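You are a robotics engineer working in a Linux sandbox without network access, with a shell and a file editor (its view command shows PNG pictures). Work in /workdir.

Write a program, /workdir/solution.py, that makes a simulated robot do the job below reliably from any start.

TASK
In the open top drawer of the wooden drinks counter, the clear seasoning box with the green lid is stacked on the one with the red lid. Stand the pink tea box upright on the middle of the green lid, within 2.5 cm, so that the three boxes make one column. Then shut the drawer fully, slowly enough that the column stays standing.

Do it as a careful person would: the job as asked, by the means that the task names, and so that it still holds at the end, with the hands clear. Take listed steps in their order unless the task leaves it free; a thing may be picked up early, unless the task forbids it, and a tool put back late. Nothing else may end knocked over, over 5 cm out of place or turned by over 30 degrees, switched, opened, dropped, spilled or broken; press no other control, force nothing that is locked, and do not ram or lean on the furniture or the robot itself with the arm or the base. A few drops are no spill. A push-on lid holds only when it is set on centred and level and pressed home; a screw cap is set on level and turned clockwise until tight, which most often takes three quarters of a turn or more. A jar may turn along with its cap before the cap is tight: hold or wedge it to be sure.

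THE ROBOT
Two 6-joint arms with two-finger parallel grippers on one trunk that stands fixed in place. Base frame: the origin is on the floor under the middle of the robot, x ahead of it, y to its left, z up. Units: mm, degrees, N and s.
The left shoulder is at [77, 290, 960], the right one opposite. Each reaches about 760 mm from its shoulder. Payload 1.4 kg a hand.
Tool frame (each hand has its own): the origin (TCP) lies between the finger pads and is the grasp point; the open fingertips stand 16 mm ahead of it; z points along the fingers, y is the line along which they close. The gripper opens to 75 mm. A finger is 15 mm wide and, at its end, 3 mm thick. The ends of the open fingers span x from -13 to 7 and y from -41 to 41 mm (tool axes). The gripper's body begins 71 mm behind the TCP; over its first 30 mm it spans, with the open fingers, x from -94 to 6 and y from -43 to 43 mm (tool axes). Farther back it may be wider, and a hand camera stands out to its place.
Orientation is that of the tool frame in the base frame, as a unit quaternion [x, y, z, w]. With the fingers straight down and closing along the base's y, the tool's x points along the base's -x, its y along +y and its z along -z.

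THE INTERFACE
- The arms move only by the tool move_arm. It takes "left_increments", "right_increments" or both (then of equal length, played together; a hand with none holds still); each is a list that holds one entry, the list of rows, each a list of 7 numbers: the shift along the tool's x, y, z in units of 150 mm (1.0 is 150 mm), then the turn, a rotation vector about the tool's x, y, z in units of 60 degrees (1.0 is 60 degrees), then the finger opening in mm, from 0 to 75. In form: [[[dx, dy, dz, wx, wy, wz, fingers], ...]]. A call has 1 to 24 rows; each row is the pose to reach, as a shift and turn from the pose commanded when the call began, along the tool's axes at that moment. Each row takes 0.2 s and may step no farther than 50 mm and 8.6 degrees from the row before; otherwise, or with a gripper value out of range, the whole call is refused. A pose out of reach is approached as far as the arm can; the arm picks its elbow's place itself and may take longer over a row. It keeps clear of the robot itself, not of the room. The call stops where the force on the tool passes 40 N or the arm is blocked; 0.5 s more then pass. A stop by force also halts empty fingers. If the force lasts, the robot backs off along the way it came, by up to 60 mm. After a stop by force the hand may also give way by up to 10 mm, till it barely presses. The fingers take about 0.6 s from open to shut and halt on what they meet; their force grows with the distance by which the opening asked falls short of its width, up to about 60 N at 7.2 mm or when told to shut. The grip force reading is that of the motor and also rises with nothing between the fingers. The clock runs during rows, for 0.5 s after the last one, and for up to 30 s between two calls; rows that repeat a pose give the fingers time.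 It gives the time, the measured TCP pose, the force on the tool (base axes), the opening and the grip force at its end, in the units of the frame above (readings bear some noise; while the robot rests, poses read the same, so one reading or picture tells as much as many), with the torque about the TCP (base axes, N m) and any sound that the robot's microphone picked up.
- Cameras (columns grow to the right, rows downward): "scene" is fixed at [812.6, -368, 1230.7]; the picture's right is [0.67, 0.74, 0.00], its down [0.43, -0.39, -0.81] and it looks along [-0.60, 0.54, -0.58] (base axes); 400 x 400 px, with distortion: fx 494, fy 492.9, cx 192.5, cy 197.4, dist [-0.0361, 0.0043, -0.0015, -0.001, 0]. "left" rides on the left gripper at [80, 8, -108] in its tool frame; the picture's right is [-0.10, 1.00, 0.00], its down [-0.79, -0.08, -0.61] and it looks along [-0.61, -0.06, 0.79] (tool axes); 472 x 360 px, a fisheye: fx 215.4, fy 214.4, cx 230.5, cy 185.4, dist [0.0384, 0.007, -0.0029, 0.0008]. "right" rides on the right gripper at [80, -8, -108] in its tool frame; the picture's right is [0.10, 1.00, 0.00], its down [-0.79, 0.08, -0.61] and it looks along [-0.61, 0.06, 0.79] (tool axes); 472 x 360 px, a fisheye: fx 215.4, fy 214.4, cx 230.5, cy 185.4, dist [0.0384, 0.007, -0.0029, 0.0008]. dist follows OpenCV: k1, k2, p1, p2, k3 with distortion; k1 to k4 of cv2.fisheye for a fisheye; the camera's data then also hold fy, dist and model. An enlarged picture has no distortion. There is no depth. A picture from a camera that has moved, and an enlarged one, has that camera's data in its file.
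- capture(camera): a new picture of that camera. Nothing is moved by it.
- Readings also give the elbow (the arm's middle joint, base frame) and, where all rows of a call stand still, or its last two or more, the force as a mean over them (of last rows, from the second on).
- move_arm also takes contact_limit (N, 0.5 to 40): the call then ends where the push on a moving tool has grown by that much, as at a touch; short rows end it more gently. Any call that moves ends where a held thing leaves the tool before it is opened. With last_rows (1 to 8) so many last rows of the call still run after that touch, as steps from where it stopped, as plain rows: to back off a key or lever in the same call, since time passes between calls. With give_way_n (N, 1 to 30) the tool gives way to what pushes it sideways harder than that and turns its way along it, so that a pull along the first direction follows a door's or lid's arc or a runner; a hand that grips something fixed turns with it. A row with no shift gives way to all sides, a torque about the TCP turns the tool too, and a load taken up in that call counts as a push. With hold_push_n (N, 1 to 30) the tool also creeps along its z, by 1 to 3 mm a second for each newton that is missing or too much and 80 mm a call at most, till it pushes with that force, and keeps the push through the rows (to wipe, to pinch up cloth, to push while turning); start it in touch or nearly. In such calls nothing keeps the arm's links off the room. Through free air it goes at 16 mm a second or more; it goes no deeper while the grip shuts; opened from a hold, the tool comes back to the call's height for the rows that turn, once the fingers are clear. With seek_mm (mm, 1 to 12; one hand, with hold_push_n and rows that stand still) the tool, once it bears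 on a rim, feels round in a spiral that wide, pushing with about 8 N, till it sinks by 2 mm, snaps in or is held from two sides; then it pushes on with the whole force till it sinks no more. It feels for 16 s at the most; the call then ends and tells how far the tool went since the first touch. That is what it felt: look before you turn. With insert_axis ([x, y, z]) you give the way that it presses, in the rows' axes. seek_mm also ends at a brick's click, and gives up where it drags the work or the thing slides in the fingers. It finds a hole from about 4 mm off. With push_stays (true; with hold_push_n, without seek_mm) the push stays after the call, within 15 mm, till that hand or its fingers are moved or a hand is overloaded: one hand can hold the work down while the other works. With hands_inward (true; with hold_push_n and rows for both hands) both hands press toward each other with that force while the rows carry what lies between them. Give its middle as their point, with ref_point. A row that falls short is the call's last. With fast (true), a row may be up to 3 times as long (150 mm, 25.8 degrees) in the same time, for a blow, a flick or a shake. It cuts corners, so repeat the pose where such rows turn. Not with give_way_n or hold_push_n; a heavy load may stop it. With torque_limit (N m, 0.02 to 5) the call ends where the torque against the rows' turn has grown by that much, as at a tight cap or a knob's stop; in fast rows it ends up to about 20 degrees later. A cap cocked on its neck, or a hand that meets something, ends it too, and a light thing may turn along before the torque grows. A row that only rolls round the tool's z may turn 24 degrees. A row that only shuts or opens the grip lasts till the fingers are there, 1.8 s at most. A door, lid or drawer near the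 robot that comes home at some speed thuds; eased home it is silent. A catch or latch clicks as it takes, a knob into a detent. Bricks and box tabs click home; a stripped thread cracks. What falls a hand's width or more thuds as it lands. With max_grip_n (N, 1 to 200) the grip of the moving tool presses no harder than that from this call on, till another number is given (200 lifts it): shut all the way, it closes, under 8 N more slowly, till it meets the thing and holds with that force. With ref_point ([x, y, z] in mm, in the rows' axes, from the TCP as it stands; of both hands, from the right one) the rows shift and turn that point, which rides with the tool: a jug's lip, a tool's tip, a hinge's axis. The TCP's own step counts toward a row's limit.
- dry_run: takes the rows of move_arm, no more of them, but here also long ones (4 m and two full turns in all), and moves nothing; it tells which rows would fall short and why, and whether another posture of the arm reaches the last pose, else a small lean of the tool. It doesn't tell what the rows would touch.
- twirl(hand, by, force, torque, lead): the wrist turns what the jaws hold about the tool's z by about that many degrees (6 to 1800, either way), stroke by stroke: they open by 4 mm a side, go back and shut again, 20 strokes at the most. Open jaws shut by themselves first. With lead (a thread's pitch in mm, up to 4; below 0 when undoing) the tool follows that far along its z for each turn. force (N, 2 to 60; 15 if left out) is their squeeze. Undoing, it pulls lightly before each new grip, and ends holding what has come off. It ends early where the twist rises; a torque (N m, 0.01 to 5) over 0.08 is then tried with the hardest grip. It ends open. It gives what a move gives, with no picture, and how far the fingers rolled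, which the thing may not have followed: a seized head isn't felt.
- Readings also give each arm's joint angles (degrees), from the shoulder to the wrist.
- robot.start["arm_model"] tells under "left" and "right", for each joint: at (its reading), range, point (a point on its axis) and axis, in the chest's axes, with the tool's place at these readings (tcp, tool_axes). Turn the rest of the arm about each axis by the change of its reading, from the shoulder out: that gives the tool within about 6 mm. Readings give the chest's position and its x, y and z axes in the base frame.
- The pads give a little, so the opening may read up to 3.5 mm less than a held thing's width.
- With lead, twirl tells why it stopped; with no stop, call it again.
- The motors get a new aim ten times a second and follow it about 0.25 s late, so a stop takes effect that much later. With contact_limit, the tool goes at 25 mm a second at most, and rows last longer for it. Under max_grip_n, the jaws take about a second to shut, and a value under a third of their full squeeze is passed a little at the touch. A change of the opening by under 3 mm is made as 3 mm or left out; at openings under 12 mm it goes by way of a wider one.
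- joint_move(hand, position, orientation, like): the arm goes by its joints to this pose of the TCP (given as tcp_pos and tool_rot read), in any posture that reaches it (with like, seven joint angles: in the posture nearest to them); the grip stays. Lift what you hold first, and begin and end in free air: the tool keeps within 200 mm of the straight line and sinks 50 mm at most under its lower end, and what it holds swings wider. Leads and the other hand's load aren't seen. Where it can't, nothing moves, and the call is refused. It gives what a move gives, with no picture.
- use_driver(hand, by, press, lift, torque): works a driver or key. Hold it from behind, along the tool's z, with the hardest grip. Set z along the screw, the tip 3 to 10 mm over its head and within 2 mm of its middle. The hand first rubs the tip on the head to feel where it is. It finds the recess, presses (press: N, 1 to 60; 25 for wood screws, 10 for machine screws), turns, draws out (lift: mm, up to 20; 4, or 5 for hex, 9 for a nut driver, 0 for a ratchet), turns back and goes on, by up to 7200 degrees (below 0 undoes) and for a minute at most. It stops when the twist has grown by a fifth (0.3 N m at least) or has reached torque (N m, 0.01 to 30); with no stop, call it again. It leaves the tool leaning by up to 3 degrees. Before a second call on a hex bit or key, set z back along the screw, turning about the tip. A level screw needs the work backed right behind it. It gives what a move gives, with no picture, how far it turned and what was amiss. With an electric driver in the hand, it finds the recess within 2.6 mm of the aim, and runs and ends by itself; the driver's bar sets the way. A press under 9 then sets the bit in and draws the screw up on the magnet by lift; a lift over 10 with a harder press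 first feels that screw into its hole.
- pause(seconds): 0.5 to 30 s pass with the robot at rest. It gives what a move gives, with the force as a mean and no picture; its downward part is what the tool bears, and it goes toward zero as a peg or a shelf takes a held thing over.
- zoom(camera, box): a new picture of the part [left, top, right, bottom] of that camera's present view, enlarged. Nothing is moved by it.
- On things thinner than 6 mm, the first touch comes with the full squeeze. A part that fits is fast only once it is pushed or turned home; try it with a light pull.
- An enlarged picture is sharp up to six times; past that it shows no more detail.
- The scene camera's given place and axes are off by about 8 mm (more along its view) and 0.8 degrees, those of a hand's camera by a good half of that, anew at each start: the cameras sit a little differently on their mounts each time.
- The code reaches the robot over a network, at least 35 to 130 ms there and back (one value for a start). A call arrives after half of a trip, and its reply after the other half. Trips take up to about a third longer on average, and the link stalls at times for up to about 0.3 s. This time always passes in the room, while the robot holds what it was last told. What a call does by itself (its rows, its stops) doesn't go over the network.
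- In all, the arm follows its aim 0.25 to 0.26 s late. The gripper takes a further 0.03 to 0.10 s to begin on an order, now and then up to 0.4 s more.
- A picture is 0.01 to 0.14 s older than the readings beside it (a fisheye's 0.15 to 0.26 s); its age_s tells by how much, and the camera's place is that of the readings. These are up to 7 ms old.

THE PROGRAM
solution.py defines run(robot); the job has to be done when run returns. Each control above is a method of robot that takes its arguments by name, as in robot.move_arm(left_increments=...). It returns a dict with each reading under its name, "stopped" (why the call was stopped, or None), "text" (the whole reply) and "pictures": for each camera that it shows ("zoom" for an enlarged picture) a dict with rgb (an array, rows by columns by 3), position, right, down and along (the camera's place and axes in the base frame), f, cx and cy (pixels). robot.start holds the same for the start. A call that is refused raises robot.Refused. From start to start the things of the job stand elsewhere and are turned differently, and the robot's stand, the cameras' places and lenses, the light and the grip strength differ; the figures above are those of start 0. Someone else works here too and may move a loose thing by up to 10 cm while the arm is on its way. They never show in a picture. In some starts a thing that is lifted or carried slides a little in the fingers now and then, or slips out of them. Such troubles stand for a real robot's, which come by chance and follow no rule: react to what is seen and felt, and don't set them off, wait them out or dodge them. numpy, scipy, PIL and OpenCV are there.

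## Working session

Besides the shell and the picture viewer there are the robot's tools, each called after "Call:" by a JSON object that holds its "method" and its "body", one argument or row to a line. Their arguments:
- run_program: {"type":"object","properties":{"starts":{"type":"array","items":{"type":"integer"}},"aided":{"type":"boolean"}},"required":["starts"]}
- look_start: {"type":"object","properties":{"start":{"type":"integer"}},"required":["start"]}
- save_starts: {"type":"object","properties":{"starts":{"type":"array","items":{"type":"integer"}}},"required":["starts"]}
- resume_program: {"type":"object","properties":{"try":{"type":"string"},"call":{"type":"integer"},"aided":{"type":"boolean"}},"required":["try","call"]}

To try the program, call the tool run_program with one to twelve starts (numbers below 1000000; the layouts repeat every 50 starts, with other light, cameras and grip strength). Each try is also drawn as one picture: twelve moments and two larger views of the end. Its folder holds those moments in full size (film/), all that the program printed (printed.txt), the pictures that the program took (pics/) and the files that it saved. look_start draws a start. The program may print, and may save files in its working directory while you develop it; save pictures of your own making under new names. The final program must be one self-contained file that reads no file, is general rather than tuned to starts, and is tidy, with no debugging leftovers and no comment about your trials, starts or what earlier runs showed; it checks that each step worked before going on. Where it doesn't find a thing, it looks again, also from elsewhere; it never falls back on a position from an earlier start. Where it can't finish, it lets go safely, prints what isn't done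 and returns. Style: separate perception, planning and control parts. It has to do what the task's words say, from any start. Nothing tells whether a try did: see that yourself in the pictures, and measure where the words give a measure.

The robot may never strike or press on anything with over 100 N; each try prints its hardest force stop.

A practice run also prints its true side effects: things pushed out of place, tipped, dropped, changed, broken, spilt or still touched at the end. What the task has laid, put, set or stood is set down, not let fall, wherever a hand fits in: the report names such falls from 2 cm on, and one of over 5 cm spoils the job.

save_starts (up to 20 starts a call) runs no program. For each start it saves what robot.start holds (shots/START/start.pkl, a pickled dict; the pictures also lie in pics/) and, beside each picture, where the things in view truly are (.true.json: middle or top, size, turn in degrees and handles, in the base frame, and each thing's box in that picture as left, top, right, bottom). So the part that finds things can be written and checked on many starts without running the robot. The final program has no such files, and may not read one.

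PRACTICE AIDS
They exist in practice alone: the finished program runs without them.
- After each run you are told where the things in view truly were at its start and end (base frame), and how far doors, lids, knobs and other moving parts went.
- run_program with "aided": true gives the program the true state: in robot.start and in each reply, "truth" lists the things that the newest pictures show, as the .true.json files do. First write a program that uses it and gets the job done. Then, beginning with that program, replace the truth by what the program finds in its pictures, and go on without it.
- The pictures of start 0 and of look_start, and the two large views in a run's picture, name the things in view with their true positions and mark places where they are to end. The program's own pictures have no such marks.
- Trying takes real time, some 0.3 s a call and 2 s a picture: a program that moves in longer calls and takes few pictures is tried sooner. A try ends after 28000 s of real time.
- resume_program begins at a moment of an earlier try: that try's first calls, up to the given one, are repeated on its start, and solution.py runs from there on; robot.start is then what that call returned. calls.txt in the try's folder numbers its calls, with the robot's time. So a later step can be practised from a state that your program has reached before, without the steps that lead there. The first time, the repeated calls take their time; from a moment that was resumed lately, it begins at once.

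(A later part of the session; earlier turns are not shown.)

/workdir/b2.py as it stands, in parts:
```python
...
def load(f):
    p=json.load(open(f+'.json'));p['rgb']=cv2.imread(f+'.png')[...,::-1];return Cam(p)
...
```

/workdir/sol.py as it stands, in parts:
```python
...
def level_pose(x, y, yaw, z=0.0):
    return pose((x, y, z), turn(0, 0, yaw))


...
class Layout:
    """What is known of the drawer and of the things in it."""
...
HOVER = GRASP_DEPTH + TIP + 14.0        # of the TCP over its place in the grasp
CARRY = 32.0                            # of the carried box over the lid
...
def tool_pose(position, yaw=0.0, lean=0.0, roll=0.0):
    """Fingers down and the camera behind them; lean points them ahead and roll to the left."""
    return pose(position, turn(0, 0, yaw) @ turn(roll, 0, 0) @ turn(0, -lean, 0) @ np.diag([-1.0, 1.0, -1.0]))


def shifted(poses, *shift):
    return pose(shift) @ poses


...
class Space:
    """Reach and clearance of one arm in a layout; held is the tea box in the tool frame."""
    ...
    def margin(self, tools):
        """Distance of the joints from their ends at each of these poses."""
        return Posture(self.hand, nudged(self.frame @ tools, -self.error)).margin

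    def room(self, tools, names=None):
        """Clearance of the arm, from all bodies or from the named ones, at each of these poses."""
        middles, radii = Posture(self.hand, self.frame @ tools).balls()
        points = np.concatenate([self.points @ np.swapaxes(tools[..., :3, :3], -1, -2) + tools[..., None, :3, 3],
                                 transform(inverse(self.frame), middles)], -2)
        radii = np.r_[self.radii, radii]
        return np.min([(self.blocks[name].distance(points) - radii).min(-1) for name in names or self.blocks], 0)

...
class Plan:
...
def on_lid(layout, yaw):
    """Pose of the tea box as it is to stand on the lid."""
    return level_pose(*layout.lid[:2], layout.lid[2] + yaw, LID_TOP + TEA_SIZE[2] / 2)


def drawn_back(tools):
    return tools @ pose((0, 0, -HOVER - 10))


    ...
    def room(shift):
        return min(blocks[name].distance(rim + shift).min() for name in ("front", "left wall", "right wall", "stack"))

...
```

Call:
{"method": "run_program", "body": {
  "starts": [45,46,47,48,49,192,218,329,436,541]
}}

```text
start 45: the program ran to its end; ended at 166 s after 79 calls; force stops 0; side effects: none; picture: runs/037_start45/film.png
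truly, at the start (base frame, mm): lotus tea box middle [450.0, 90.0, 611.0], turned -135.0 degrees; lid of the sugar box middle [491.0, -32.0, 714.0], turned to -0.0 degrees (shut 0.0, open 110.0); top drawer of the drinks counter middle [479.0, 62.0, 647.0], slid to 300.0 (shut 0.0, open 391.0); dessert bowl middle [517.0, 234.0, 866.0], turned 135.0 degrees; bowl of soybeans middle [424.0, 396.0, 868.0], turned 135.0 degrees; sugar box middle [488.0, -35.0, 678.0], turned 135.0 degrees; dessert bowl middle [612.0, 139.0, 866.0], turned 135.0 degrees; lid of the salt box middle [491.0, -32.0, 642.0], turned to -0.0 degrees (shut 0.0, open 110.0); salt box middle [488.0, -35.0, 606.0], turned 135.0 degrees; juice jug middle [291.0, 489.0, 898.0], turned -135.0 degrees; dessert spoon middle [537.0, 199.0, 575.0], turned 135.0 degrees
truly, at the end (base frame, mm): lotus tea box middle [706.0, 180.0, 755.0], turned -134.0 degrees; lid of the sugar box middle [703.0, 180.0, 714.0], turned to -0.0 degrees (shut 0.0, open 110.0); top drawer of the drinks counter middle [691.0, 274.0, 647.0], slid to -0.0 (shut 0.0, open 391.0); juice jug middle [291.0, 489.0, 898.0], turned -135.0 degrees; bowl of soybeans middle [424.0, 396.0, 868.0], turned 135.0 degrees; motor switch of the cane press middle [225.0, 610.0, 1090.0], turned to -12.0 degrees (shut -12.0, open 12.0); dessert bowl middle [517.0, 234.0, 866.0], turned 135.0 degrees; dessert bowl middle [612.0, 139.0, 866.0], turned 135.0 degrees
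truly, parts that move: lid of the sugar box turns from 0 (shut) to 110 (open) degrees: -0 at the start, -0 to -0 on the way, -0 at the end; top drawer of the drinks counter slides from 0 (shut) to 391 (open) mm: 300 at the start, -0 to 300 on the way, -0 at the end; lid of the salt box turns from 0 (shut) to 110 (open) degrees: -0 at the start, -0 to -0 on the way, -0 at the end; motor switch of the cane press turns from -12 (shut) to 12 (open) degrees: -12 at the start, -12 to -12 on the way, -12 at the end

start 46: the program ran to its end; ended at 229 s after 111 calls; force stops 0; side effects: none; picture: runs/037_start46/film.png
truly, at the start (base frame, mm): lotus tea box middle [425.0, 152.0, 611.0], turned -135.0 degrees; lid of the sugar box middle [562.0, 39.0, 714.0], turned to -0.0 degrees (shut 0.0, open 110.0); top drawer of the drinks counter middle [550.0, 132.0, 647.0], slid to 300.0 (shut 0.0, open 391.0); bowl of soybeans middle [495.0, 467.0, 868.0], turned 135.0 degrees; juice jug middle [362.0, 560.0, 898.0], turned -135.0 degrees; dessert bowl middle [702.0, 419.0, 866.0], turned 135.0 degrees; sugar box middle [559.0, 35.0, 678.0], turned 135.0 degrees; dessert spoon middle [607.0, 269.0, 575.0], turned 135.0 degrees; dessert bowl middle [798.0, 324.0, 866.0], turned 135.0 degrees; lid of the salt box middle [562.0, 39.0, 642.0], turned to -0.0 degrees (shut 0.0, open 110.0); dessert spoon middle [641.0, 307.0, 575.0], turned 135.0 degrees; salt box middle [559.0, 35.0, 606.0], turned 135.0 degrees; dessert spoon middle [678.0, 340.0, 575.0], turned 135.0 degrees; dessert spoon middle [662.0, 151.0, 575.0], turned 135.0 degrees
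truly, at the end (base frame, mm): lotus tea box middle [778.0, 249.0, 755.0], turned -150.0 degrees; lid of the sugar box middle [776.0, 252.0, 714.0], turned to -0.0 degrees (shut 0.0, open 110.0); top drawer of the drinks counter middle [762.0, 344.0, 647.0], slid to -0.0 (shut 0.0, open 391.0); juice jug middle [362.0, 560.0, 898.0], turned -135.0 degrees; bowl of soybeans middle [495.0, 467.0, 868.0], turned 135.0 degrees
truly, parts that move: lid of the sugar box turns from 0 (shut) to 110 (open) degrees: -0 at the start, -0 to -0 on the way, -0 at the end; top drawer of the drinks counter slides from 0 (shut) to 391 (open) mm: 300 at the start, -0 to 300 on the way, -0 at the end; lid of the salt box turns from 0 (shut) to 110 (open) degrees: -0 at the start, -0 to -0 on the way, -0 at the end; second door of the drinks counter turns from 0 (shut) to 110 (open) degrees: 0 at the start, 0 to 0 on the way, 0 at the end

start 47: the program ran to its end; ended at 37 s after 6 calls; force stops 0; side effects: none; picture: runs/037_start47/film.png
truly, at the start (base frame, mm): lotus tea box middle [495.0, 177.0, 611.0], turned -135.0 degrees; lid of the sugar box middle [597.0, 3.0, 714.0], turned to -0.0 degrees (shut 0.0, open 110.0); top drawer of the drinks counter middle [585.0, 97.0, 647.0], slid to 300.0 (shut 0.0, open 391.0); bowl of soybeans middle [530.0, 431.0, 868.0], turned 135.0 degrees; juice jug middle [397.0, 524.0, 898.0], turned -135.0 degrees; sugar box middle [594.0, 0.0, 678.0], turned 135.0 degrees; lid of the salt box middle [597.0, 3.0, 642.0], turned to -0.0 degrees (shut 0.0, open 110.0); dessert spoon middle [643.0, 234.0, 575.0], turned 135.0 degrees; salt box middle [594.0, 0.0, 606.0], turned 135.0 degrees
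truly, at the end (base frame, mm): lotus tea box middle [495.0, 177.0, 611.0], turned -135.0 degrees; lid of the sugar box middle [597.0, 3.0, 714.0], turned to -0.0 degrees (shut 0.0, open 110.0); top drawer of the drinks counter middle [585.0, 97.0, 647.0], slid to 300.0 (shut 0.0, open 391.0); juice jug middle [397.0, 524.0, 898.0], turned -135.0 degrees; bowl of soybeans middle [530.0, 431.0, 868.0], turned 135.0 degrees; motor switch of the cane press middle [331.0, 645.0, 1090.0], turned to -12.0 degrees (shut -12.0, open 12.0)
truly, parts that move: lid of the sugar box turns from 0 (shut) to 110 (open) degrees: -0 at the start, -0 to -0 on the way, -0 at the end; top drawer of the drinks counter slides from 0 (shut) to 391 (open) mm: 300 at the start, 300 to 300 on the way, 300 at the end; lid of the salt box turns from 0 (shut) to 110 (open) degrees: -0 at the start, -0 to -0 on the way, -0 at the end; motor switch of the cane press turns from -12 (shut) to 12 (open) degrees: -12 at the start, -12 to -12 on the way, -12 at the end
Not done: standing the tea box on the green lid, shutting the drawer (no hand can get at the tea box).

start 48: the program ran to its end; ended at 229 s after 94 calls; force stops 0; side effects: none; picture: runs/037_start48/film.png
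truly, at the start (base frame, mm): lotus tea box middle [475.0, -3.0, 611.0], turned -135.0 degrees; lid of the sugar box middle [597.0, -68.0, 714.0], turned to -0.0 degrees (shut 0.0, open 110.0); top drawer of the drinks counter middle [585.0, 26.0, 647.0], slid to 300.0 (shut 0.0, open 391.0); bowl of soybeans middle [530.0, 361.0, 868.0], turned 135.0 degrees; juice jug middle [397.0, 454.0, 898.0], turned -135.0 degrees; sugar box middle [594.0, -71.0, 678.0], turned 135.0 degrees; lid of the salt box middle [597.0, -68.0, 642.0], turned to -0.0 degrees (shut 0.0, open 110.0)
truly, at the end (base frame, mm): lotus tea box middle [814.0, 146.0, 755.0], turned -135.0 degrees; lid of the sugar box middle [810.0, 145.0, 714.0], turned to -0.0 degrees (shut 0.0, open 110.0); top drawer of the drinks counter middle [797.0, 238.0, 647.0], slid to -0.0 (shut 0.0, open 391.0); juice jug middle [397.0, 454.0, 898.0], turned -135.0 degrees; bowl of soybeans middle [530.0, 361.0, 868.0], turned 135.0 degrees
truly, parts that move: lid of the sugar box turns from 0 (shut) to 110 (open) degrees: -0 at the start, -0 to -0 on the way, -0 at the end; top drawer of the drinks counter slides from 0 (shut) to 391 (open) mm: 300 at the start, -0 to 300 on the way, -0 at the end; lid of the salt box turns from 0 (shut) to 110 (open) degrees: -0 at the start, -0 to -0 on the way, -0 at the end; motor switch of the cane press turns from -12 (shut) to 12 (open) degrees: -12 at the start, -12 to -12 on the way, -12 at the end; front roller of the cane press turns from 0 (shut) to 360 (open) degrees: -0 at the start, -0 to -0 on the way, -0 at the end; second drawer of the drinks counter slides from 0 (shut) to 391 (open) mm: 0 at the start, 0 to 0 on the way, 0 at the end; second door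 of the drinks counter turns from 0 (shut) to 110 (open) degrees: 0 at the start, 0 to 0 on the way, 0 at the end
Trying again: the tea box has been moved.

start 49: the program ran to its end; ended at 178 s after 81 calls; force stops 0; side effects: none; picture: runs/037_start49/film.png
truly, at the start (base frame, mm): lotus tea box middle [395.0, 28.0, 611.0], turned -180.0 degrees; lid of the sugar box middle [424.0, -120.0, 714.0], turned to -0.0 degrees (shut 0.0, open 110.0); top drawer of the drinks counter middle [482.0, -45.0, 647.0], slid to 300.0 (shut 0.0, open 391.0); sugar box middle [420.0, -120.0, 678.0], turned 90.0 degrees; lid of the salt box middle [424.0, -120.0, 642.0], turned to -0.0 degrees (shut 0.0, open 110.0); takeaway cup middle [670.0, -250.0, 890.0], turned 90.0 degrees; salt box middle [420.0, -120.0, 606.0], turned 90.0 degrees; takeaway cup middle [670.0, -345.0, 890.0], turned 90.0 degrees
truly, at the end (base frame, mm): lotus tea box middle [730.0, -120.0, 755.0], turned -180.0 degrees; lid of the sugar box middle [724.0, -121.0, 714.0], turned to -0.0 degrees (shut 0.0, open 110.0); top drawer of the drinks counter middle [782.0, -45.0, 647.0], slid to -0.0 (shut 0.0, open 391.0); takeaway cup middle [670.0, -345.0, 890.0], turned 90.0 degrees; takeaway cup middle [670.0, -250.0, 890.0], turned 90.0 degrees; juice jug middle [651.0, 390.0, 898.0], turned 180.0 degrees
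truly, parts that move: lid of the sugar box turns from 0 (shut) to 110 (open) degrees: -0 at the start, -0 to -0 on the way, -0 at the end; top drawer of the drinks counter slides from 0 (shut) to 391 (open) mm: 300 at the start, -0 to 300 on the way, -0 at the end; lid of the salt box turns from 0 (shut) to 110 (open) degrees: -0 at the start, -0 to -0 on the way, -0 at the end; second door of the drinks counter turns from 0 (shut) to 110 (open) degrees: 0 at the start, 0 to 0 on the way, 0 at the end

start 192: the program ran to its end; ended at 420 s after 194 calls; force stops 1, the hardest at 40 N; side effects: none; picture: runs/037_start192/film.png
truly, at the start (base frame, mm): lotus tea box middle [431.0, 42.0, 611.0], turned -135.0 degrees; lid of the sugar box middle [597.0, -68.0, 714.0], turned to -0.0 degrees (shut 0.0, open 110.0); top drawer of the drinks counter middle [585.0, 26.0, 647.0], slid to 300.0 (shut 0.0, open 391.0); bowl of soybeans middle [530.0, 361.0, 868.0], turned 135.0 degrees; dessert bowl middle [673.0, 204.0, 866.0], turned 135.0 degrees; juice jug middle [397.0, 454.0, 898.0], turned -135.0 degrees; sugar box middle [594.0, -71.0, 678.0], turned 135.0 degrees; dessert bowl middle [769.0, 108.0, 866.0], turned 135.0 degrees; lid of the salt box middle [597.0, -68.0, 642.0], turned to -0.0 degrees (shut 0.0, open 110.0); dessert spoon middle [643.0, 163.0, 575.0], turned 135.0 degrees; salt box middle [594.0, -71.0, 606.0], turned 135.0 degrees; dessert spoon middle [676.0, 201.0, 575.0], turned 135.0 degrees
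truly, at the end (base frame, mm): lotus tea box middle [812.0, 143.0, 755.0], turned -134.0 degrees; lid of the sugar box middle [810.0, 145.0, 714.0], turned to -0.0 degrees (shut 0.0, open 110.0); top drawer of the drinks counter middle [797.0, 238.0, 647.0], slid to -0.0 (shut 0.0, open 391.0); juice jug middle [397.0, 454.0, 898.0], turned -135.0 degrees; bowl of soybeans middle [530.0, 361.0, 868.0], turned 135.0 degrees
truly, parts that move: lid of the sugar box turns from 0 (shut) to 110 (open) degrees: -0 at the start, -0 to -0 on the way, -0 at the end; top drawer of the drinks counter slides from 0 (shut) to 391 (open) mm: 300 at the start, -0 to 300 on the way, -0 at the end; lid of the salt box turns from 0 (shut) to 110 (open) degrees: -0 at the start, -0 to -0 on the way, -0 at the end; second door of the drinks counter turns from 0 (shut) to 110 (open) degrees: 0 at the start, 0 to 0 on the way, 0 at the end; second drawer of the drinks counter slides from 0 (shut) to 391 (open) mm: 0 at the start, 0 to 0 on the way, 0 at the end; motor switch of the cane press turns from -12 (shut) to 12 (open) degrees: -12 at the start, -12 to -12 on the way, -12 at the end; front roller of the cane press turns from 0 (shut) to 360 (open) degrees: -0 at the start, -0 to -0 on the way, -0 at the end

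start 218: the program ran to its end; ended at 197 s after 99 calls; force stops 0; side effects: none; picture: runs/037_start218/film.png
truly, at the start (base frame, mm): lotus tea box middle [549.0, 21.0, 611.0], turned -135.0 degrees; lid of the sugar box middle [597.0, -68.0, 714.0], turned to -0.0 degrees (shut 0.0, open 110.0); top drawer of the drinks counter middle [585.0, 26.0, 647.0], slid to 300.0 (shut 0.0, open 391.0); sugar box middle [594.0, -71.0, 678.0], turned 135.0 degrees; bowl of soybeans middle [530.0, 361.0, 868.0], turned 135.0 degrees; lid of the salt box middle [597.0, -68.0, 642.0], turned to -0.0 degrees (shut 0.0, open 110.0); dessert bowl middle [627.0, 250.0, 866.0], turned 135.0 degrees; juice jug middle [397.0, 454.0, 898.0], turned -135.0 degrees; salt box middle [594.0, -71.0, 606.0], turned 135.0 degrees; dessert bowl middle [723.0, 154.0, 866.0], turned 135.0 degrees
truly, at the end (base frame, mm): lotus tea box middle [812.0, 145.0, 755.0], turned -134.0 degrees; lid of the sugar box middle [810.0, 145.0, 714.0], turned to -0.0 degrees (shut 0.0, open 110.0); top drawer of the drinks counter middle [797.0, 238.0, 647.0], slid to -0.0 (shut 0.0, open 391.0); juice jug middle [397.0, 454.0, 898.0], turned -135.0 degrees; bowl of soybeans middle [530.0, 361.0, 868.0], turned 135.0 degrees; dessert bowl middle [627.0, 250.0, 866.0], turned 135.0 degrees
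truly, parts that move: lid of the sugar box turns from 0 (shut) to 110 (open) degrees: -0 at the start, -0 to -0 on the way, -0 at the end; top drawer of the drinks counter slides from 0 (shut) to 391 (open) mm: 300 at the start, -0 to 300.5 on the way, -0 at the end; lid of the salt box turns from 0 (shut) to 110 (open) degrees: -0 at the start, -0 to -0 on the way, -0 at the end; second drawer of the drinks counter slides from 0 (shut) to 391 (open) mm: 0 at the start, 0 to 0 on the way, 0 at the end; motor switch of the cane press turns from -12 (shut) to 12 (open) degrees: -12 at the start, -12 to -12 on the way, -12 at the end; front roller of the cane press turns from 0 (shut) to 360 (open) degrees: -0 at the start, -0 to -0 on the way, -0 at the end

start 329: the program ran to its end; ended at 128 s after 56 calls; force stops 0; side effects: none; picture: runs/037_start329/film.png
truly, at the start (base frame, mm): lotus tea box middle [457.0, 92.0, 611.0], turned -135.0 degrees; lid of the sugar box middle [526.0, -68.0, 714.0], turned to -0.0 degrees (shut 0.0, open 110.0); top drawer of the drinks counter middle [514.0, 26.0, 647.0], slid to 300.0 (shut 0.0, open 391.0); dessert bowl middle [554.0, 201.0, 866.0], turned 135.0 degrees; bowl of soybeans middle [460.0, 361.0, 868.0], turned 135.0 degrees; sugar box middle [523.0, -71.0, 678.0], turned 135.0 degrees; juice jug middle [326.0, 454.0, 898.0], turned -135.0 degrees; lid of the salt box middle [526.0, -68.0, 642.0], turned to -0.0 degrees (shut 0.0, open 110.0); dessert bowl middle [650.0, 105.0, 866.0], turned 135.0 degrees; salt box middle [523.0, -71.0, 606.0], turned 135.0 degrees
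truly, at the end (base frame, mm): lotus tea box middle [744.0, 150.0, 755.0], turned -135.0 degrees; lid of the sugar box middle [739.0, 145.0, 714.0], turned to -0.0 degrees (shut 0.0, open 110.0); top drawer of the drinks counter middle [726.0, 238.0, 647.0], slid to -0.0 (shut 0.0, open 391.0); juice jug middle [326.0, 454.0, 898.0], turned -135.0 degrees; bowl of soybeans middle [460.0, 361.0, 868.0], turned 135.0 degrees; dessert bowl middle [554.0, 201.0, 866.0], turned 135.0 degrees
truly, parts that move: lid of the sugar box turns from 0 (shut) to 110 (open) degrees: -0 at the start, -0 to -0 on the way, -0 at the end; top drawer of the drinks counter slides from 0 (shut) to 391 (open) mm: 300 at the start, -0 to 300 on the way, -0 at the end; lid of the salt box turns from 0 (shut) to 110 (open) degrees: -0 at the start, -0 to -0 on the way, -0 at the end; motor switch of the cane press turns from -12 (shut) to 12 (open) degrees: -12 at the start, -12 to -12 on the way, -12 at the end; front roller of the cane press turns from 0 (shut) to 360 (open) degrees: -0 at the start, -0 to -0 on the way, -0 at the end

start 436: the program ran to its end; ended at 218 s after 103 calls; force stops 0; side effects: none; picture: runs/037_start436/film.png
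truly, at the start (base frame, mm): lotus tea box middle [383.0, 49.0, 611.0], turned -135.0 degrees; lid of the sugar box middle [526.0, -68.0, 714.0], turned to -0.0 degrees (shut 0.0, open 110.0); top drawer of the drinks counter middle [514.0, 26.0, 647.0], slid to 300.0 (shut 0.0, open 391.0); bowl of soybeans middle [460.0, 361.0, 868.0], turned 135.0 degrees; juice jug middle [326.0, 454.0, 898.0], turned -135.0 degrees; dessert bowl middle [630.0, 276.0, 866.0], turned 135.0 degrees; sugar box middle [523.0, -71.0, 678.0], turned 135.0 degrees; lid of the salt box middle [526.0, -68.0, 642.0], turned to -0.0 degrees (shut 0.0, open 110.0); dessert bowl middle [725.0, 181.0, 866.0], turned 135.0 degrees
truly, at the end (base frame, mm): lotus tea box middle [745.0, 147.0, 755.0], turned -135.0 degrees; lid of the sugar box middle [738.0, 144.0, 714.0], turned to -0.0 degrees (shut 0.0, open 110.0); top drawer of the drinks counter middle [726.0, 238.0, 647.0], slid to -0.0 (shut 0.0, open 391.0); juice jug middle [326.0, 454.0, 898.0], turned -135.0 degrees; bowl of soybeans middle [460.0, 361.0, 868.0], turned 135.0 degrees; dessert bowl middle [630.0, 276.0, 866.0], turned 135.0 degrees
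truly, parts that move: lid of the sugar box turns from 0 (shut) to 110 (open) degrees: -0 at the start, -0 to -0 on the way, -0 at the end; top drawer of the drinks counter slides from 0 (shut) to 391 (open) mm: 300 at the start, -0 to 300 on the way, -0 at the end; lid of the salt box turns from 0 (shut) to 110 (open) degrees: -0 at the start, -0 to -0 on the way, -0 at the end; second door of the drinks counter turns from 0 (shut) to 110 (open) degrees: 0 at the start, 0 to 0 on the way, 0 at the end; second drawer of the drinks counter slides from 0 (shut) to 391 (open) mm: 0 at the start, 0 to 0 on the way, 0 at the end; front roller of the cane press turns from 0 (shut) to 360 (open) degrees: -0 at the start, -0 to -0 on the way, -0 at the end; motor switch of the cane press turns from -12 (shut) to 12 (open) degrees: -12 at the start, -12 to -12 on the way, -12 at the end

start 541: the program ran to its end; ended at 394 s after 174 calls; force stops 0; side effects: none; picture: runs/037_start541/film.png
truly, at the start (base frame, mm): lotus tea box middle [465.0, 6.0, 611.0], turned -135.0 degrees; lid of the sugar box middle [597.0, -68.0, 714.0], turned to -0.0 degrees (shut 0.0, open 110.0); top drawer of the drinks counter middle [585.0, 26.0, 647.0], slid to 300.0 (shut 0.0, open 391.0); bowl of soybeans middle [530.0, 361.0, 868.0], turned 135.0 degrees; juice jug middle [397.0, 454.0, 898.0], turned -135.0 degrees; sugar box middle [594.0, -71.0, 678.0], turned 135.0 degrees; lid of the salt box middle [597.0, -68.0, 642.0], turned to -0.0 degrees (shut 0.0, open 110.0); dessert bowl middle [676.0, 201.0, 866.0], turned 135.0 degrees; salt box middle [594.0, -71.0, 606.0], turned 135.0 degrees
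truly, at the end (base frame, mm): lotus tea box middle [810.0, 145.0, 755.0], turned -159.0 degrees; lid of the sugar box middle [810.0, 145.0, 714.0], turned to -0.0 degrees (shut 0.0, open 110.0); top drawer of the drinks counter middle [797.0, 238.0, 647.0], slid to -0.0 (shut 0.0, open 391.0); juice jug middle [397.0, 454.0, 898.0], turned -135.0 degrees; bowl of soybeans middle [530.0, 361.0, 868.0], turned 135.0 degrees
truly, parts that move: lid of the sugar box turns from 0 (shut) to 110 (open) degrees: -0 at the start, -0 to -0 on the way, -0 at the end; top drawer of the drinks counter slides from 0 (shut) to 391 (open) mm: 300 at the start, -0 to 300 on the way, -0 at the end; lid of the salt box turns from 0 (shut) to 110 (open) degrees: -0 at the start, -0 to -0 on the way, -0 at the end; motor switch of the cane press turns from -12 (shut) to 12 (open) degrees: -12 at the start, -12 to -12 on the way, -12 at the end; front roller of the cane press turns from 0 (shut) to 360 (open) degrees: -0 at the start, -0 to -0 on the way, -0 at the end; second drawer of the drinks counter slides from 0 (shut) to 391 (open) mm: 0 at the start, 0 to 0 on the way, 0 at the end
```

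View /workdir/runs/037_start47/film.png

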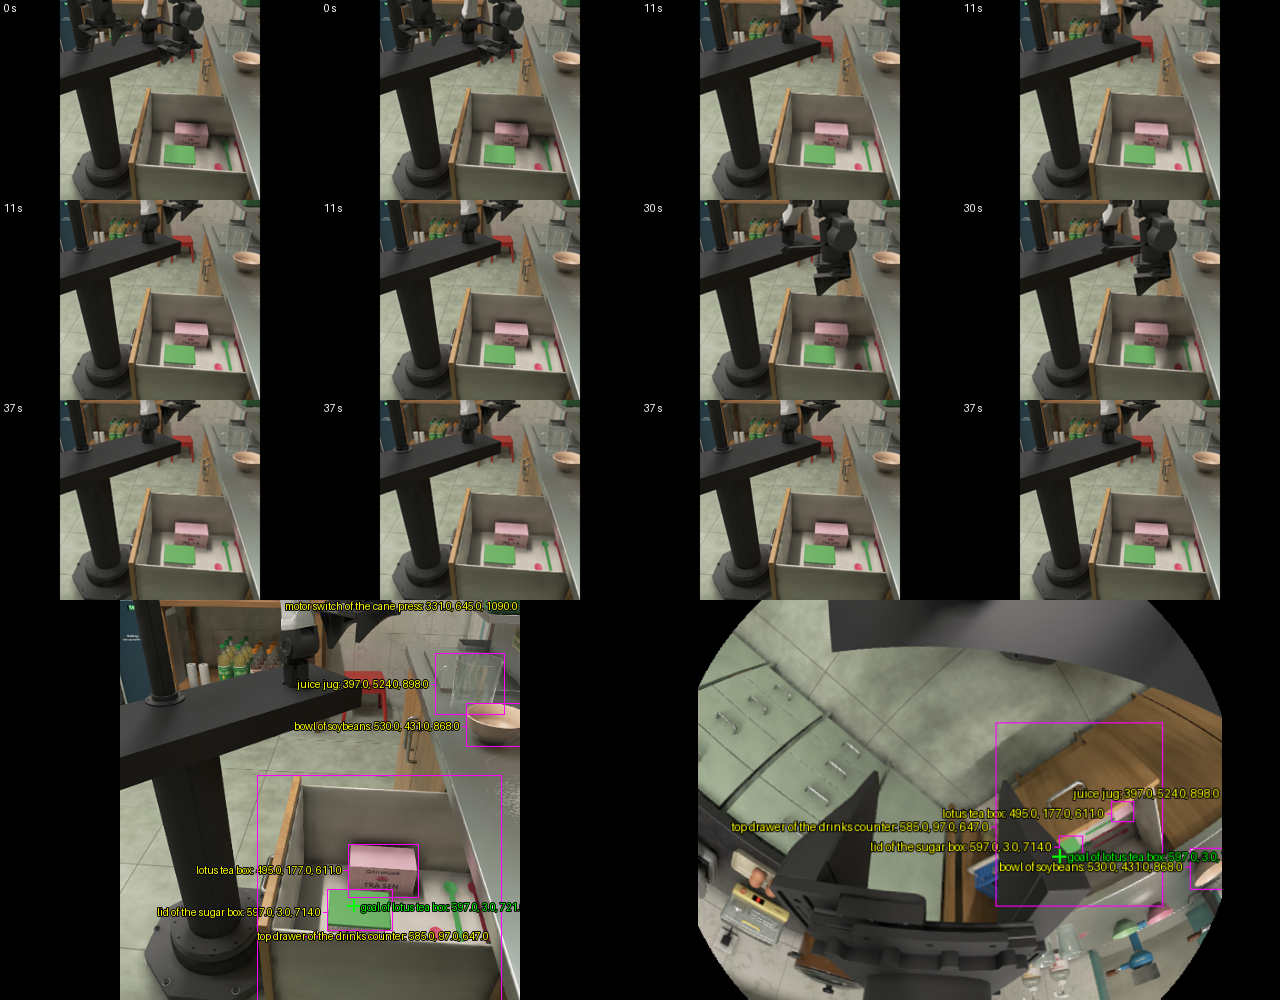

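```bash
cd /workdir; ls runs/037_start192 runs/037_start47 runs/037_start47/pics; cat runs/037_start47/calls.txt | cut -c1-200; tail -8 runs/037_start192/calls.txt | cut -c1-250; grep -n -i "stop" runs/037_start192/calls.txt | cut -c1-250; cat runs/037_start192/printed.txt; grep -h "top drawer of the drinks counter" -r shots/*/pics/*scene*.true.json | head -2; ls shots | wc -l
```

```text
runs/037_start192:
calls.txt
film
film.png
pics
printed.txt
solution.py

runs/037_start47:
calls.txt
film
film.png
pics
printed.txt
solution.py

runs/037_start47/pics:
000_left.json
000_left.png
000_right.json
000_right.png
000_scene.json
000_scene.png
004_scene.json
004_scene.png
007_left.json
007_left.png
1 4.2 s move_arm
2 10.6 s move_arm
3 10.7 s capture
4 30.0 s move_arm
5 30.0 s capture
6 37.0 s move_arm
187 404.2 s move_arm
188 405.8 s move_arm
189 407.4 s move_arm
190 409.1 s move_arm
191 410.4 s move_arm
192 412.6 s move_arm
193 415.3 s move_arm
194 419.8 s move_arm
{"time_s": 0.0, "things": [{"name": "lotus tea box", "centre": [440.0, 132.0, 611.0], "size": [130.0, 65.0, 75.0], "yaw": -135.0, "tilt": 0, "foot_top_z": [574.0, 649.0], "box": [223, 249, 303, 307]}, {"name": "lid of the sugar box", "centre": [526.0, -68.0, 714.0], "handles": [[559.0, -35.0, 715.0]], "moves": "turns", "axis": [0.71, -0.71, 0.0], "pivot": [493.0, -101.0, 714.0], "now": -0.0, "shut_open": [0.0, 110.0], "box": [179, 307, 254, 354]}, {"name": "top drawer of the drinks counter", "centre": [514.0, 26.0, 647.0], "handles": [[361.0, -127.0, 701.0]], "moves": "slides", "axis": [-0.71, -0.71, 0.0], "now": 300.0, "shut_open": [0.0, 391.0], "box": [92, 173, 377, 408]}, {"name": "dessert bowl", "centre": [551.0, 197.0, 866.0], "size": [104.0, 99.0, 51.0], "yaw": 135.0, "tilt": 0, "foot_top_z": [840.0, 891.0],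 "box": [331, 135, 403, 192]}, {"name": "bowl of soybeans", "centre": [460.0, 361.0, 868.0], "size": [120.0, 114.0, 56.0], "yaw": 135.0, "tilt": 0, "foot_top_z": [840.0, 896.0], "box": [338, 82, 403, 134]}, {"name": "juice jug", "centre": [326.0, 454.0, 898.0], "size": [137.0, 98.0, 115.0], "yaw": -135.0, "tilt": 0, "foot_top_z": [840.0, 955.0], "handles": [[283.0, 410.0, 906.0]], "box": [304, 22, 383, 95]}, {"name": "dessert bowl", "centre": [646.0, 102.0, 866.0], "size": [104.0, 99.0, 51.0], "yaw": 135.0, "tilt": 0, "foot_top_z": [840.0, 891.0], "box": [351, 187, 403, 259]}, {"name": "sugar box", "centre": [523.0, -71.0, 678.0], "size": [70.0, 85.0, 65.0], "yaw": 135.0, "tilt": 0, "foot_top_z": [646.0, 711.0], "box": [180, 351, 246, 364]}, {"name": "lid of the salt box", "centre": [526.0, -68.0, 642.0], "handles": [[559.0, -35.0, 643.0]], "moves": "turns", "axis": [0.71, -0.71, 0.0], "pivot": [493.0, -101.0, 642.0], "now": -0.0, "shut_open": [0.0, 110.0], "box": [182, 351, 249, 365]}, {"name": "salt box", "centre": [523.0, -71.0, 606.0], "size": [70.0, 85.0, 65.0], "yaw": 135.0, "tilt": 0, "foot_top_z": [574.0, 639.0]}]}
{"time_s": 0.0, "things": [{"name": "lotus tea box", "centre": [442.0, 125.0, 611.0], "size": [130.0, 65.0, 75.0], "yaw": -135.0, "tilt": 0, "foot_top_z": [574.0, 649.0], "box": [208, 236, 280, 294]}, {"name": "lid of the sugar box", "centre": [526.0, 3.0, 714.0], "handles": [[559.0, 35.0, 715.0]], "moves": "turns", "axis": [0.71, -0.71, 0.0], "pivot": [493.0, -30.0, 714.0], "now": -0.0, "shut_open": [0.0, 110.0], "box": [188, 281, 253, 332]}, {"name": "top drawer of the drinks counter", "centre": [514.0, 97.0, 647.0], "handles": [[361.0, -57.0, 701.0]], "moves": "slides", "axis": [-0.71, -0.71, 0.0], "now": 300.0, "shut_open": [0.0, 391.0], "box": [114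, 150, 333, 407]}, {"name": "bowl of soybeans", "centre": [460.0, 431.0, 868.0], "size": [120.0, 114.0, 56.0], "yaw": 135.0, "tilt": 0, "foot_top_z": [840.0, 896.0], "box": [366, 76, 403, 131]}, {"name": "sugar box", "centre": [523.0, 0.0, 678.0], "size": [70.0, 85.0, 65.0], "yaw": 135.0, "tilt": 0, "foot_top_z": [646.0, 711.0], "box": [189, 322, 242, 345]}, {"name": "juice jug", "centre": [326.0, 524.0, 898.0], "size": [137.0, 98.0, 115.0], "yaw": -135.0, "tilt": 0, "foot_top_z": [840.0, 955.0], "handles": [[283.0, 481.0, 906.0]], "box": [368, 5, 403, 81]}, {"name": "dessert bowl", "centre": [670.0, 387.0, 866.0], "size": [104.0, 99.0, 51.0], "yaw": 135.0, "tilt": 0, "foot_top_z": [840.0, 891.0]}, {"name": "lid of the salt box", "centre": [526.0, 3.0, 642.0], "handles": [[559.0, 35.0, 643.0]], "moves": "turns", "axis": [0.71, -0.71, 0.0], "pivot": [493.0, -30.0, 642.0], "now": -0.0, "shut_open": [0.0, 110.0], "box": [188, 323, 247, 350]}, {"name": "dessert spoon", "centre": [572.0, 234.0, 575.0], "size": [154.0, 28.0, 6.0], "yaw": 135.0, "tilt": 2, "foot_top_z": [570.0, 581.0], "handles": [[594.0, 212.0, 578.0]], "box": [319, 260, 331, 331]}, {"name": "dessert bowl", "centre": [765.0, 291.0, 866.0], "size": [104.0, 99.0, 51.0], "yaw": 135.0, "tilt": 0, "foot_top_z": [840.0, 891.0]}, {"name": "salt box", "centre": [523.0, 0.0, 606.0], "size": [70.0, 85.0, 65.0], "yaw": 135.0, "tilt": 0, "foot_top_z": [574.0, 639.0], "box": [190, 340, 238, 353]}, {"name": "dessert spoon", "centre": [605.0, 272.0, 575.0], "size": [154.0, 28.0, 6.0], "yaw": 135.0, "tilt": 2, "foot_top_z": [570.0, 581.0], "handles": [[627.0, 250.0, 578.0]]}, {"name": "dessert spoon", "centre": [627.0, 116.0, 575.0], "size": [154.0, 28.0, 6.0], "yaw": 135.0, "tilt": 2, "foot_top_z": [570.0, 581.0], "handles":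 [[649.0, 94.0, 578.0]], "box": [295, 309, 311, 364]}, {"name": "takeaway cup", "centre": [792.0, 85.0, 890.0], "size": [80.0, 76.0, 100.0], "yaw": 135.0, "tilt": 0, "foot_top_z": [840.0, 940.0], "box": [397, 371, 402, 398]}, {"name": "dessert spoon", "centre": [643.0, 305.0, 575.0], "size": [154.0, 28.0, 6.0], "yaw": 135.0, "tilt": 2, "foot_top_z": [570.0, 581.0], "handles": [[665.0, 283.0, 578.0]]}]}
35
```

```bash
cd /workdir; cat > h1.py <<'E'
from sol import *
np.set_printoptions(suppress=True,precision=1,linewidth=200)
L=Layout(np.array([451.,-36,45.]),300.,np.array([132.7,-75.4,0]),np.array([181.7,119.5,0.]))
E0=np.zeros(6)
def detail(hand,tool):
    sp=Space(L,hand,E0,ignore=('tea',))
    rooms={n:sp.room(tool[None],(n,))[0] for n in sp.blocks};n=min(rooms,key=rooms.get)
    return sp.margin(tool[None])[0],rooms[n],n
for hand in('left','right'):
    print(hand,'placing: best over along; margin(place),margin(carry),margin(back), room')
    for yaw in(-60,-45,-30,-15,0,15,30,45):
        row=[]
        for lean in(0,12,24,36,48,60):
            best=None
            for along in(-40,-20,0,20,40):
                g=tool_pose((along,0,11.5),0,lean);t=on_lid(L,yaw)@g
                T=np.array([t,shifted(t,0,0,CARRY),drawn_back(t)])
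                d=[detail(hand,x) for x in T];m=min(x[0] for x in d);r=min(d,key=lambda x:x[1])
                sc=min((m-4)/5,(r[1]-7)/8)
                if best is None or sc>best[0]:best=(sc,along,m,r[1],r[2][:4])
            row.append('%4d m%5.1f r%5.1f %s'%best[1:])
        print('yaw%4d'%yaw,' |'.join(row))
for hand in('left','right'):
  print(hand,'taking')
  for u,v in((182,119),(182,84),(182,48),(150,84),(150,48),(150,20),(215,84),(215,48)):
        row=[]
        for lean in(0,12,24,36,48,60):
            best=None
            for along in(-40,-20,0,20,40):
                g=tool_pose((along,0,11.5),0,lean);t=level_pose(u,v,0,611.5)@g
                T=np.array([t,shifted(t,0,0,HOVER)])
                d=[detail(hand,x) for x in T];m=min(x[0] for x in d);r=min(d,key=lambda x:x[1])
                sc=min((m-4)/5,(r[1]-7)/8)
                if best is None or sc>best[0]:best=(sc,along,m,r[1],r[2][:4])
            row.append('%4d m%5.1f r%5.1f %s'%best[1:])
        print('%3d %3d'%(u,v),' |'.join(row))
E
python h1.py
```

```text
left placing: best over along; margin(place),margin(carry),margin(back), room
yaw -60  -40 m-45.8 r 33.1 lid | -40 m-19.0 r 32.8 lid | -40 m  5.7 r 32.1 lid | -20 m 20.3 r 31.1 pane |  20 m 23.5 r 31.1 pane |  40 m 31.7 r 22.5 fron
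yaw -45  -40 m-45.6 r 33.1 lid | -40 m-21.3 r 33.7 lid | -40 m  0.6 r 22.7 pane |   0 m  5.7 r 13.2 pane |  40 m  9.4 r 15.6 pane |  40 m 26.2 r -9.4 fron
yaw -30  -40 m-45.3 r 33.0 lid | -40 m-25.1 r 33.4 lid | -40 m -7.8 r 21.8 pane | -40 m  9.0 r  0.4 pane |  40 m  1.5 r  9.9 pane | -40 m 38.0 r -0.9 pane
yaw -15  -40 m-44.9 r 33.0 lid | -40 m-30.1 r 32.3 lid | -40 m-18.6 r 27.2 pane | -40 m -8.0 r 16.7 pane | -40 m  1.5 r 17.5 pane | -40 m 10.3 r  2.6 pane
yaw   0  -40 m-44.4 r 33.1 lid | -40 m-37.2 r 32.0 lid | -40 m-32.0 r 31.3 pane | -20 m-29.1 r  6.1 pane |  40 m-25.8 r -6.3 fron |  40 m-24.0 r -6.4 fron
yaw  15  -40 m-43.9 r 33.0 lid |   0 m-44.1 r 31.9 lid |  40 m-43.7 r 25.6 work |  40 m-45.2 r  9.8 pane |  40 m-49.7 r -5.0 fron |  40 m-57.7 r -5.0 fron
yaw  30   40 m-36.8 r -2.2 work |  40 m-42.1 r  8.4 work |  40 m-49.6 r 21.9 work |  40 m-59.2 r 16.5 pane |  40 m-71.0 r  3.0 fron |  40 m-84.7 r-12.7 pane
yaw  45   40 m-26.3 r  6.4 work |  40 m-39.8 r 15.6 work |  40 m-54.9 r 26.6 work |  40 m-71.2 r 25.9 righ |  40 m-88.2 r  8.9 righ |  40 m-105.0 r-17.5 pane
right placing: best over along; margin(place),margin(carry),margin(back), room
yaw -60  -40 m-47.5 r 33.1 lid | -40 m-27.5 r 32.8 lid | -40 m-10.4 r 31.8 pane | -40 m  6.1 r  9.0 pane |   0 m 10.8 r 14.7 pane |  40 m 13.8 r  8.9 fron
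yaw -45  -40 m-47.8 r 33.1 lid | -40 m-23.7 r 33.7 lid | -40 m -2.0 r 21.6 pane |   0 m  3.1 r  3.6 pane |  40 m  6.9 r 10.9 pane |   0 m 39.7 r-11.1 fron
yaw -30  -40 m-48.0 r 33.0 lid | -40 m-21.3 r 33.4 lid | -40 m  3.3 r 23.3 pane | -40 m 27.4 r  6.6 pane | -40 m 49.5 r  7.3 pane | -40 m 53.3 r  2.4 pane
yaw -15  -40 m-48.0 r 33.0 lid | -40 m-20.5 r 32.3 lid | -40 m  5.0 r 29.3 pane | -40 m 30.0 r 20.5 pane | -40 m 53.0 r 17.5 pane | -20 m 52.3 r  3.6 pane
yaw   0  -40 m-47.9 r 33.1 lid | -40 m-21.4 r 32.0 lid | -40 m  3.1 r 31.3 pane | -40 m 27.0 r 24.1 pane | -40 m 49.1 r 25.6 pane | -40 m 53.9 r  9.5 pane
yaw  15  -40 m-47.7 r 33.0 lid | -40 m-23.9 r 32.3 lid | -40 m -2.4 r 27.2 pane | -40 m 18.5 r 16.7 pane | -40 m 38.0 r 17.5 pane | -40 m 50.2 r  2.6 pane
yaw  30  -40 m-47.4 r 29.6 righ | -40 m-27.8 r 26.8 righ | -40 m-11.1 r 21.8 pane | -40 m  5.1 r  0.4 pane | -40 m 20.2 r -0.7 pane | -40 m 33.8 r -0.9 pane
yaw  45  -40 m-47.0 r 28.0 righ | -40 m-32.9 r 24.4 righ | -40 m-22.1 r 20.7 righ | -40 m-12.3 r  7.6 pane | -40 m -3.6 r  7.5 pane | -40 m  4.5 r  2.4 pane
left taking
182 119  -40 m 35.5 r -1.5 left | -20 m 43.3 r -1.5 left | -20 m 51.2 r -1.5 left |   0 m 50.8 r -1.5 left |   0 m 43.0 r -1.5 left |   0 m 30.9 r -1.5 left
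182  84  -40 m 20.5 r 18.8 fron |   0 m 23.6 r 20.5 work |  20 m 30.2 r 22.8 left |  20 m 38.7 r 22.8 left |  40 m 42.1 r 22.8 left |  20 m 31.4 r 12.8 floo
182  48  -40 m  4.7 r 18.8 fron | -20 m 11.6 r 17.1 fron |  20 m 13.9 r 25.7 stac |  20 m 21.9 r 25.7 stac |  40 m 25.2 r 25.7 stac |  20 m 29.9 r 12.8 floo
150  84    0 m 18.6 r 16.3 work |  20 m 26.1 r 22.8 left |  40 m 32.5 r 22.8 left |  40 m 40.4 r 16.4 fron |  40 m 42.8 r 10.6 fron |  40 m 30.8 r  7.2 fron
150  48  -20 m  7.2 r  6.8 fron |  20 m 10.0 r 25.1 fron |  40 m 16.0 r 25.7 stac |  40 m 23.5 r 16.4 fron |  40 m 28.1 r 10.6 fron |  40 m 30.2 r  7.2 fron
150  20  -20 m -5.4 r -2.3 stac |   0 m  0.9 r -2.3 stac |  20 m  6.1 r -2.3 stac |  40 m 10.2 r -2.3 stac |  40 m 14.6 r -2.3 stac |  40 m 16.7 r -2.3 stac
215  84  -40 m 12.6 r-10.9 work | -40 m 25.1 r 22.8 left | -20 m 31.6 r 22.8 left |   0 m 36.7 r 22.8 left |   0 m 42.9 r 22.8 left |   0 m 32.1 r 12.8 floo
215  48  -40 m -2.8 r -9.0 work | -40 m  9.0 r 25.7 stac | -20 m 15.2 r 25.7 stac |   0 m 20.1 r 25.7 stac |   0 m 25.9 r 25.7 stac |   0 m 29.3 r 12.8 floo
right taking
182 119  -40 m-60.5 r -9.9 work | -40 m-35.1 r -2.9 fron | -40 m-10.8 r-19.9 fron | -20 m  1.2 r-11.6 fron |  20 m -0.5 r -4.8 pane | -20 m 29.9 r-20.8 fron
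182  84  -40 m-60.2 r-10.0 work | -40 m-34.7 r -2.9 fron | -40 m-10.4 r-19.9 fron | -20 m  1.6 r-11.6 fron |  20 m -0.1 r -4.9 pane | -20 m 30.2 r-20.8 fron
182  48  -40 m-60.8 r -9.9 work | -40 m-35.5 r -2.9 fron | -40 m-11.2 r-19.9 fron | -20 m  0.8 r-11.6 fron |  20 m -0.9 r -4.8 pane | -20 m 29.5 r-20.8 fron
150  84  -40 m-44.4 r-13.2 fron | -40 m-19.0 r-24.3 pane | -40 m  5.3 r-22.1 hand |  20 m -2.3 r -3.6 fron |  40 m  5.6 r -4.6 pane |  20 m 26.6 r-26.0 pane
150  48  -40 m-45.1 r-13.2 fron | -40 m-19.7 r-24.3 pane | -40 m  4.5 r-22.1 hand |  20 m -3.1 r -3.6 fron |  40 m  4.9 r -4.4 pane |  20 m 25.8 r-26.2 pane
150  20  -40 m-46.3 r-13.2 fron | -40 m-21.1 r-24.3 pane | -40 m  3.0 r-22.1 hand |  20 m -4.5 r -3.6 fron |  40 m  3.5 r -4.0 pane |  20 m 24.4 r-26.7 pane
215  84  -40 m-76.5 r-32.8 work | -40 m-51.0 r -6.5 work | -40 m-26.6 r 13.1 fron | -40 m -4.8 r  1.4 fron | -20 m  3.2 r -0.8 pane |  40 m-13.1 r-29.1 pane
215  48  -40 m-77.1 r-32.8 work | -40 m-51.7 r -6.4 work | -40 m-27.4 r 13.1 fron | -40 m -5.5 r  1.4 fron | -20 m  2.5 r -0.6 pane |  40 m-13.8 r-29.0 pane
```

```bash
cd /workdir; python - <<'E'
import glob,json,re,collections,pickle
S=collections.defaultdict(set)
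for f in glob.glob('shots/*/pics/*.true.json'):
    for t in json.load(open(f))['things']:
        if t['name'].startswith('top drawer'):S[tuple(t['centre'][:2])].add(int(f.split('/')[1])%50)
for k in sorted(S):print(k,sorted(S[k]))
E
sed -n '165,194p' runs/037_start192/calls.txt | tr '\n' ';'
```

```text
(479.0, 62.0) [12, 22]
(479.0, 132.0) [7, 8, 15, 30]
(514.0, 26.0) [0, 2, 3, 5, 9, 14, 16, 19, 21, 23, 24, 29, 31, 34]
(514.0, 97.0) [1, 4, 6, 13, 20, 32]
(532.0, 5.0) [25]
(550.0, 62.0) [26, 27, 28]
(582.0, -45.0) [17]
(585.0, 26.0) [10, 11, 18, 33]
165 368.3 s move_arm;166 369.9 s move_arm;167 371.5 s move_arm;168 373.2 s move_arm;169 374.8 s move_arm;170 376.4 s move_arm;171 378.0 s move_arm;172 379.7 s move_arm;173 381.3 s move_arm;174 382.9 s move_arm;175 384.6 s move_arm;176 386.2 s move_arm;177 387.9 s move_arm;178 389.5 s move_arm;179 391.1 s move_arm;180 392.8 s move_arm;181 394.4 s move_arm;182 396.1 s move_arm;183 397.7 s move_arm;184 399.3 s move_arm;185 400.9 s move_arm;186 402.6 s move_arm;187 404.2 s move_arm;188 405.8 s move_arm;189 407.4 s move_arm;190 409.1 s move_arm;191 410.4 s move_arm;192 412.6 s move_arm;193 415.3 s move_arm;194 419.8 s move_arm;
```

```bash
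cd /workdir; cat > solution.py <<'E'
import numpy as np
def run(robot):
    s=robot.start;u=np.array([.7071,.7071,0])
    print('t',s['t'],'depth %.1f'%(np.array(s['right_tcp_pos'])@u),'push %.1f'%(-np.array(s['right_wrist_force'])@u),s['right_wrist_force'],s['right_joint angles'],s['stopped'])
E
```

```text
(no output)
```

Call:
{"method": "resume_program", "body": {
  "try": "037_start192",
  "call": 190
}}

```text
start 192: the program ran to its end; ended at 409 s after 0 calls; force stops 0; side effects: stall unit drawer31 is still touched; picture: runs/038_start192/film.png
truly, at the start (base frame, mm): lotus tea box middle [431.0, 42.0, 611.0], turned -135.0 degrees; lid of the sugar box middle [597.0, -68.0, 714.0], turned to -0.0 degrees (shut 0.0, open 110.0); top drawer of the drinks counter middle [585.0, 26.0, 647.0], slid to 300.0 (shut 0.0, open 391.0); bowl of soybeans middle [530.0, 361.0, 868.0], turned 135.0 degrees; dessert bowl middle [673.0, 204.0, 866.0], turned 135.0 degrees; juice jug middle [397.0, 454.0, 898.0], turned -135.0 degrees; sugar box middle [594.0, -71.0, 678.0], turned 135.0 degrees; dessert bowl middle [769.0, 108.0, 866.0], turned 135.0 degrees; lid of the salt box middle [597.0, -68.0, 642.0], turned to -0.0 degrees (shut 0.0, open 110.0); dessert spoon middle [643.0, 163.0, 575.0], turned 135.0 degrees; salt box middle [594.0, -71.0, 606.0], turned 135.0 degrees; dessert spoon middle [676.0, 201.0, 575.0], turned 135.0 degrees
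truly, at the end (base frame, mm): lotus tea box middle [812.0, 143.0, 755.0], turned -134.0 degrees; lid of the sugar box middle [810.0, 145.0, 714.0], turned to -0.0 degrees (shut 0.0, open 110.0); top drawer of the drinks counter middle [797.0, 238.0, 647.0], slid to -0.0 (shut 0.0, open 391.0); dessert bowl middle [673.0, 204.0, 866.0], turned 135.0 degrees; dessert bowl middle [769.0, 108.0, 866.0], turned 135.0 degrees; sugar box middle [807.0, 142.0, 678.0], turned 135.0 degrees; lid of the salt box middle [810.0, 145.0, 642.0], turned to -0.0 degrees (shut 0.0, open 110.0); salt box middle [806.0, 142.0, 606.0], turned 135.0 degrees; juice jug middle [397.0, 454.0, 898.0], turned -135.0 degrees; bowl of soybeans middle [530.0, 361.0, 868.0], turned 135.0 degrees; takeaway cup middle [863.0, 14.0, 890.0], turned 135.0 degrees; dessert spoon middle [910.0, 257.0, 575.0], turned 135.0 degrees; takeaway cup middle [930.0, -53.0, 890.0], turned 135.0 degrees; dessert spoon middle [855.0, 376.0, 575.0], turned 135.0 degrees; second drawer of the drinks counter middle [797.0, 238.0, 415.0], slid to 0.0 (shut 0.0, open 391.0); dessert spoon middle [888.0, 413.0, 575.0], turned 135.0 degrees
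truly, parts that move: lid of the sugar box turns from 0 (shut) to 110 (open) degrees: -0 at the start, -0 to -0 on the way, -0 at the end; top drawer of the drinks counter slides from 0 (shut) to 391 (open) mm: 300 at the start, -0 to 300 on the way, -0 at the end; lid of the salt box turns from 0 (shut) to 110 (open) degrees: -0 at the start, -0 to -0 on the way, -0 at the end; second door of the drinks counter turns from 0 (shut) to 110 (open) degrees: 0 at the start, 0 to 0 on the way, 0 at the end; second drawer of the drinks counter slides from 0 (shut) to 391 (open) mm: 0 at the start, 0 to 0 on the way, 0 at the end
t 409.1 depth 532.2 push 20.8 [-14.9, -14.5, 6.4] [34.6, 86.7, 0.0, 58.8, -41.5, 93.3, 91.0] None
```

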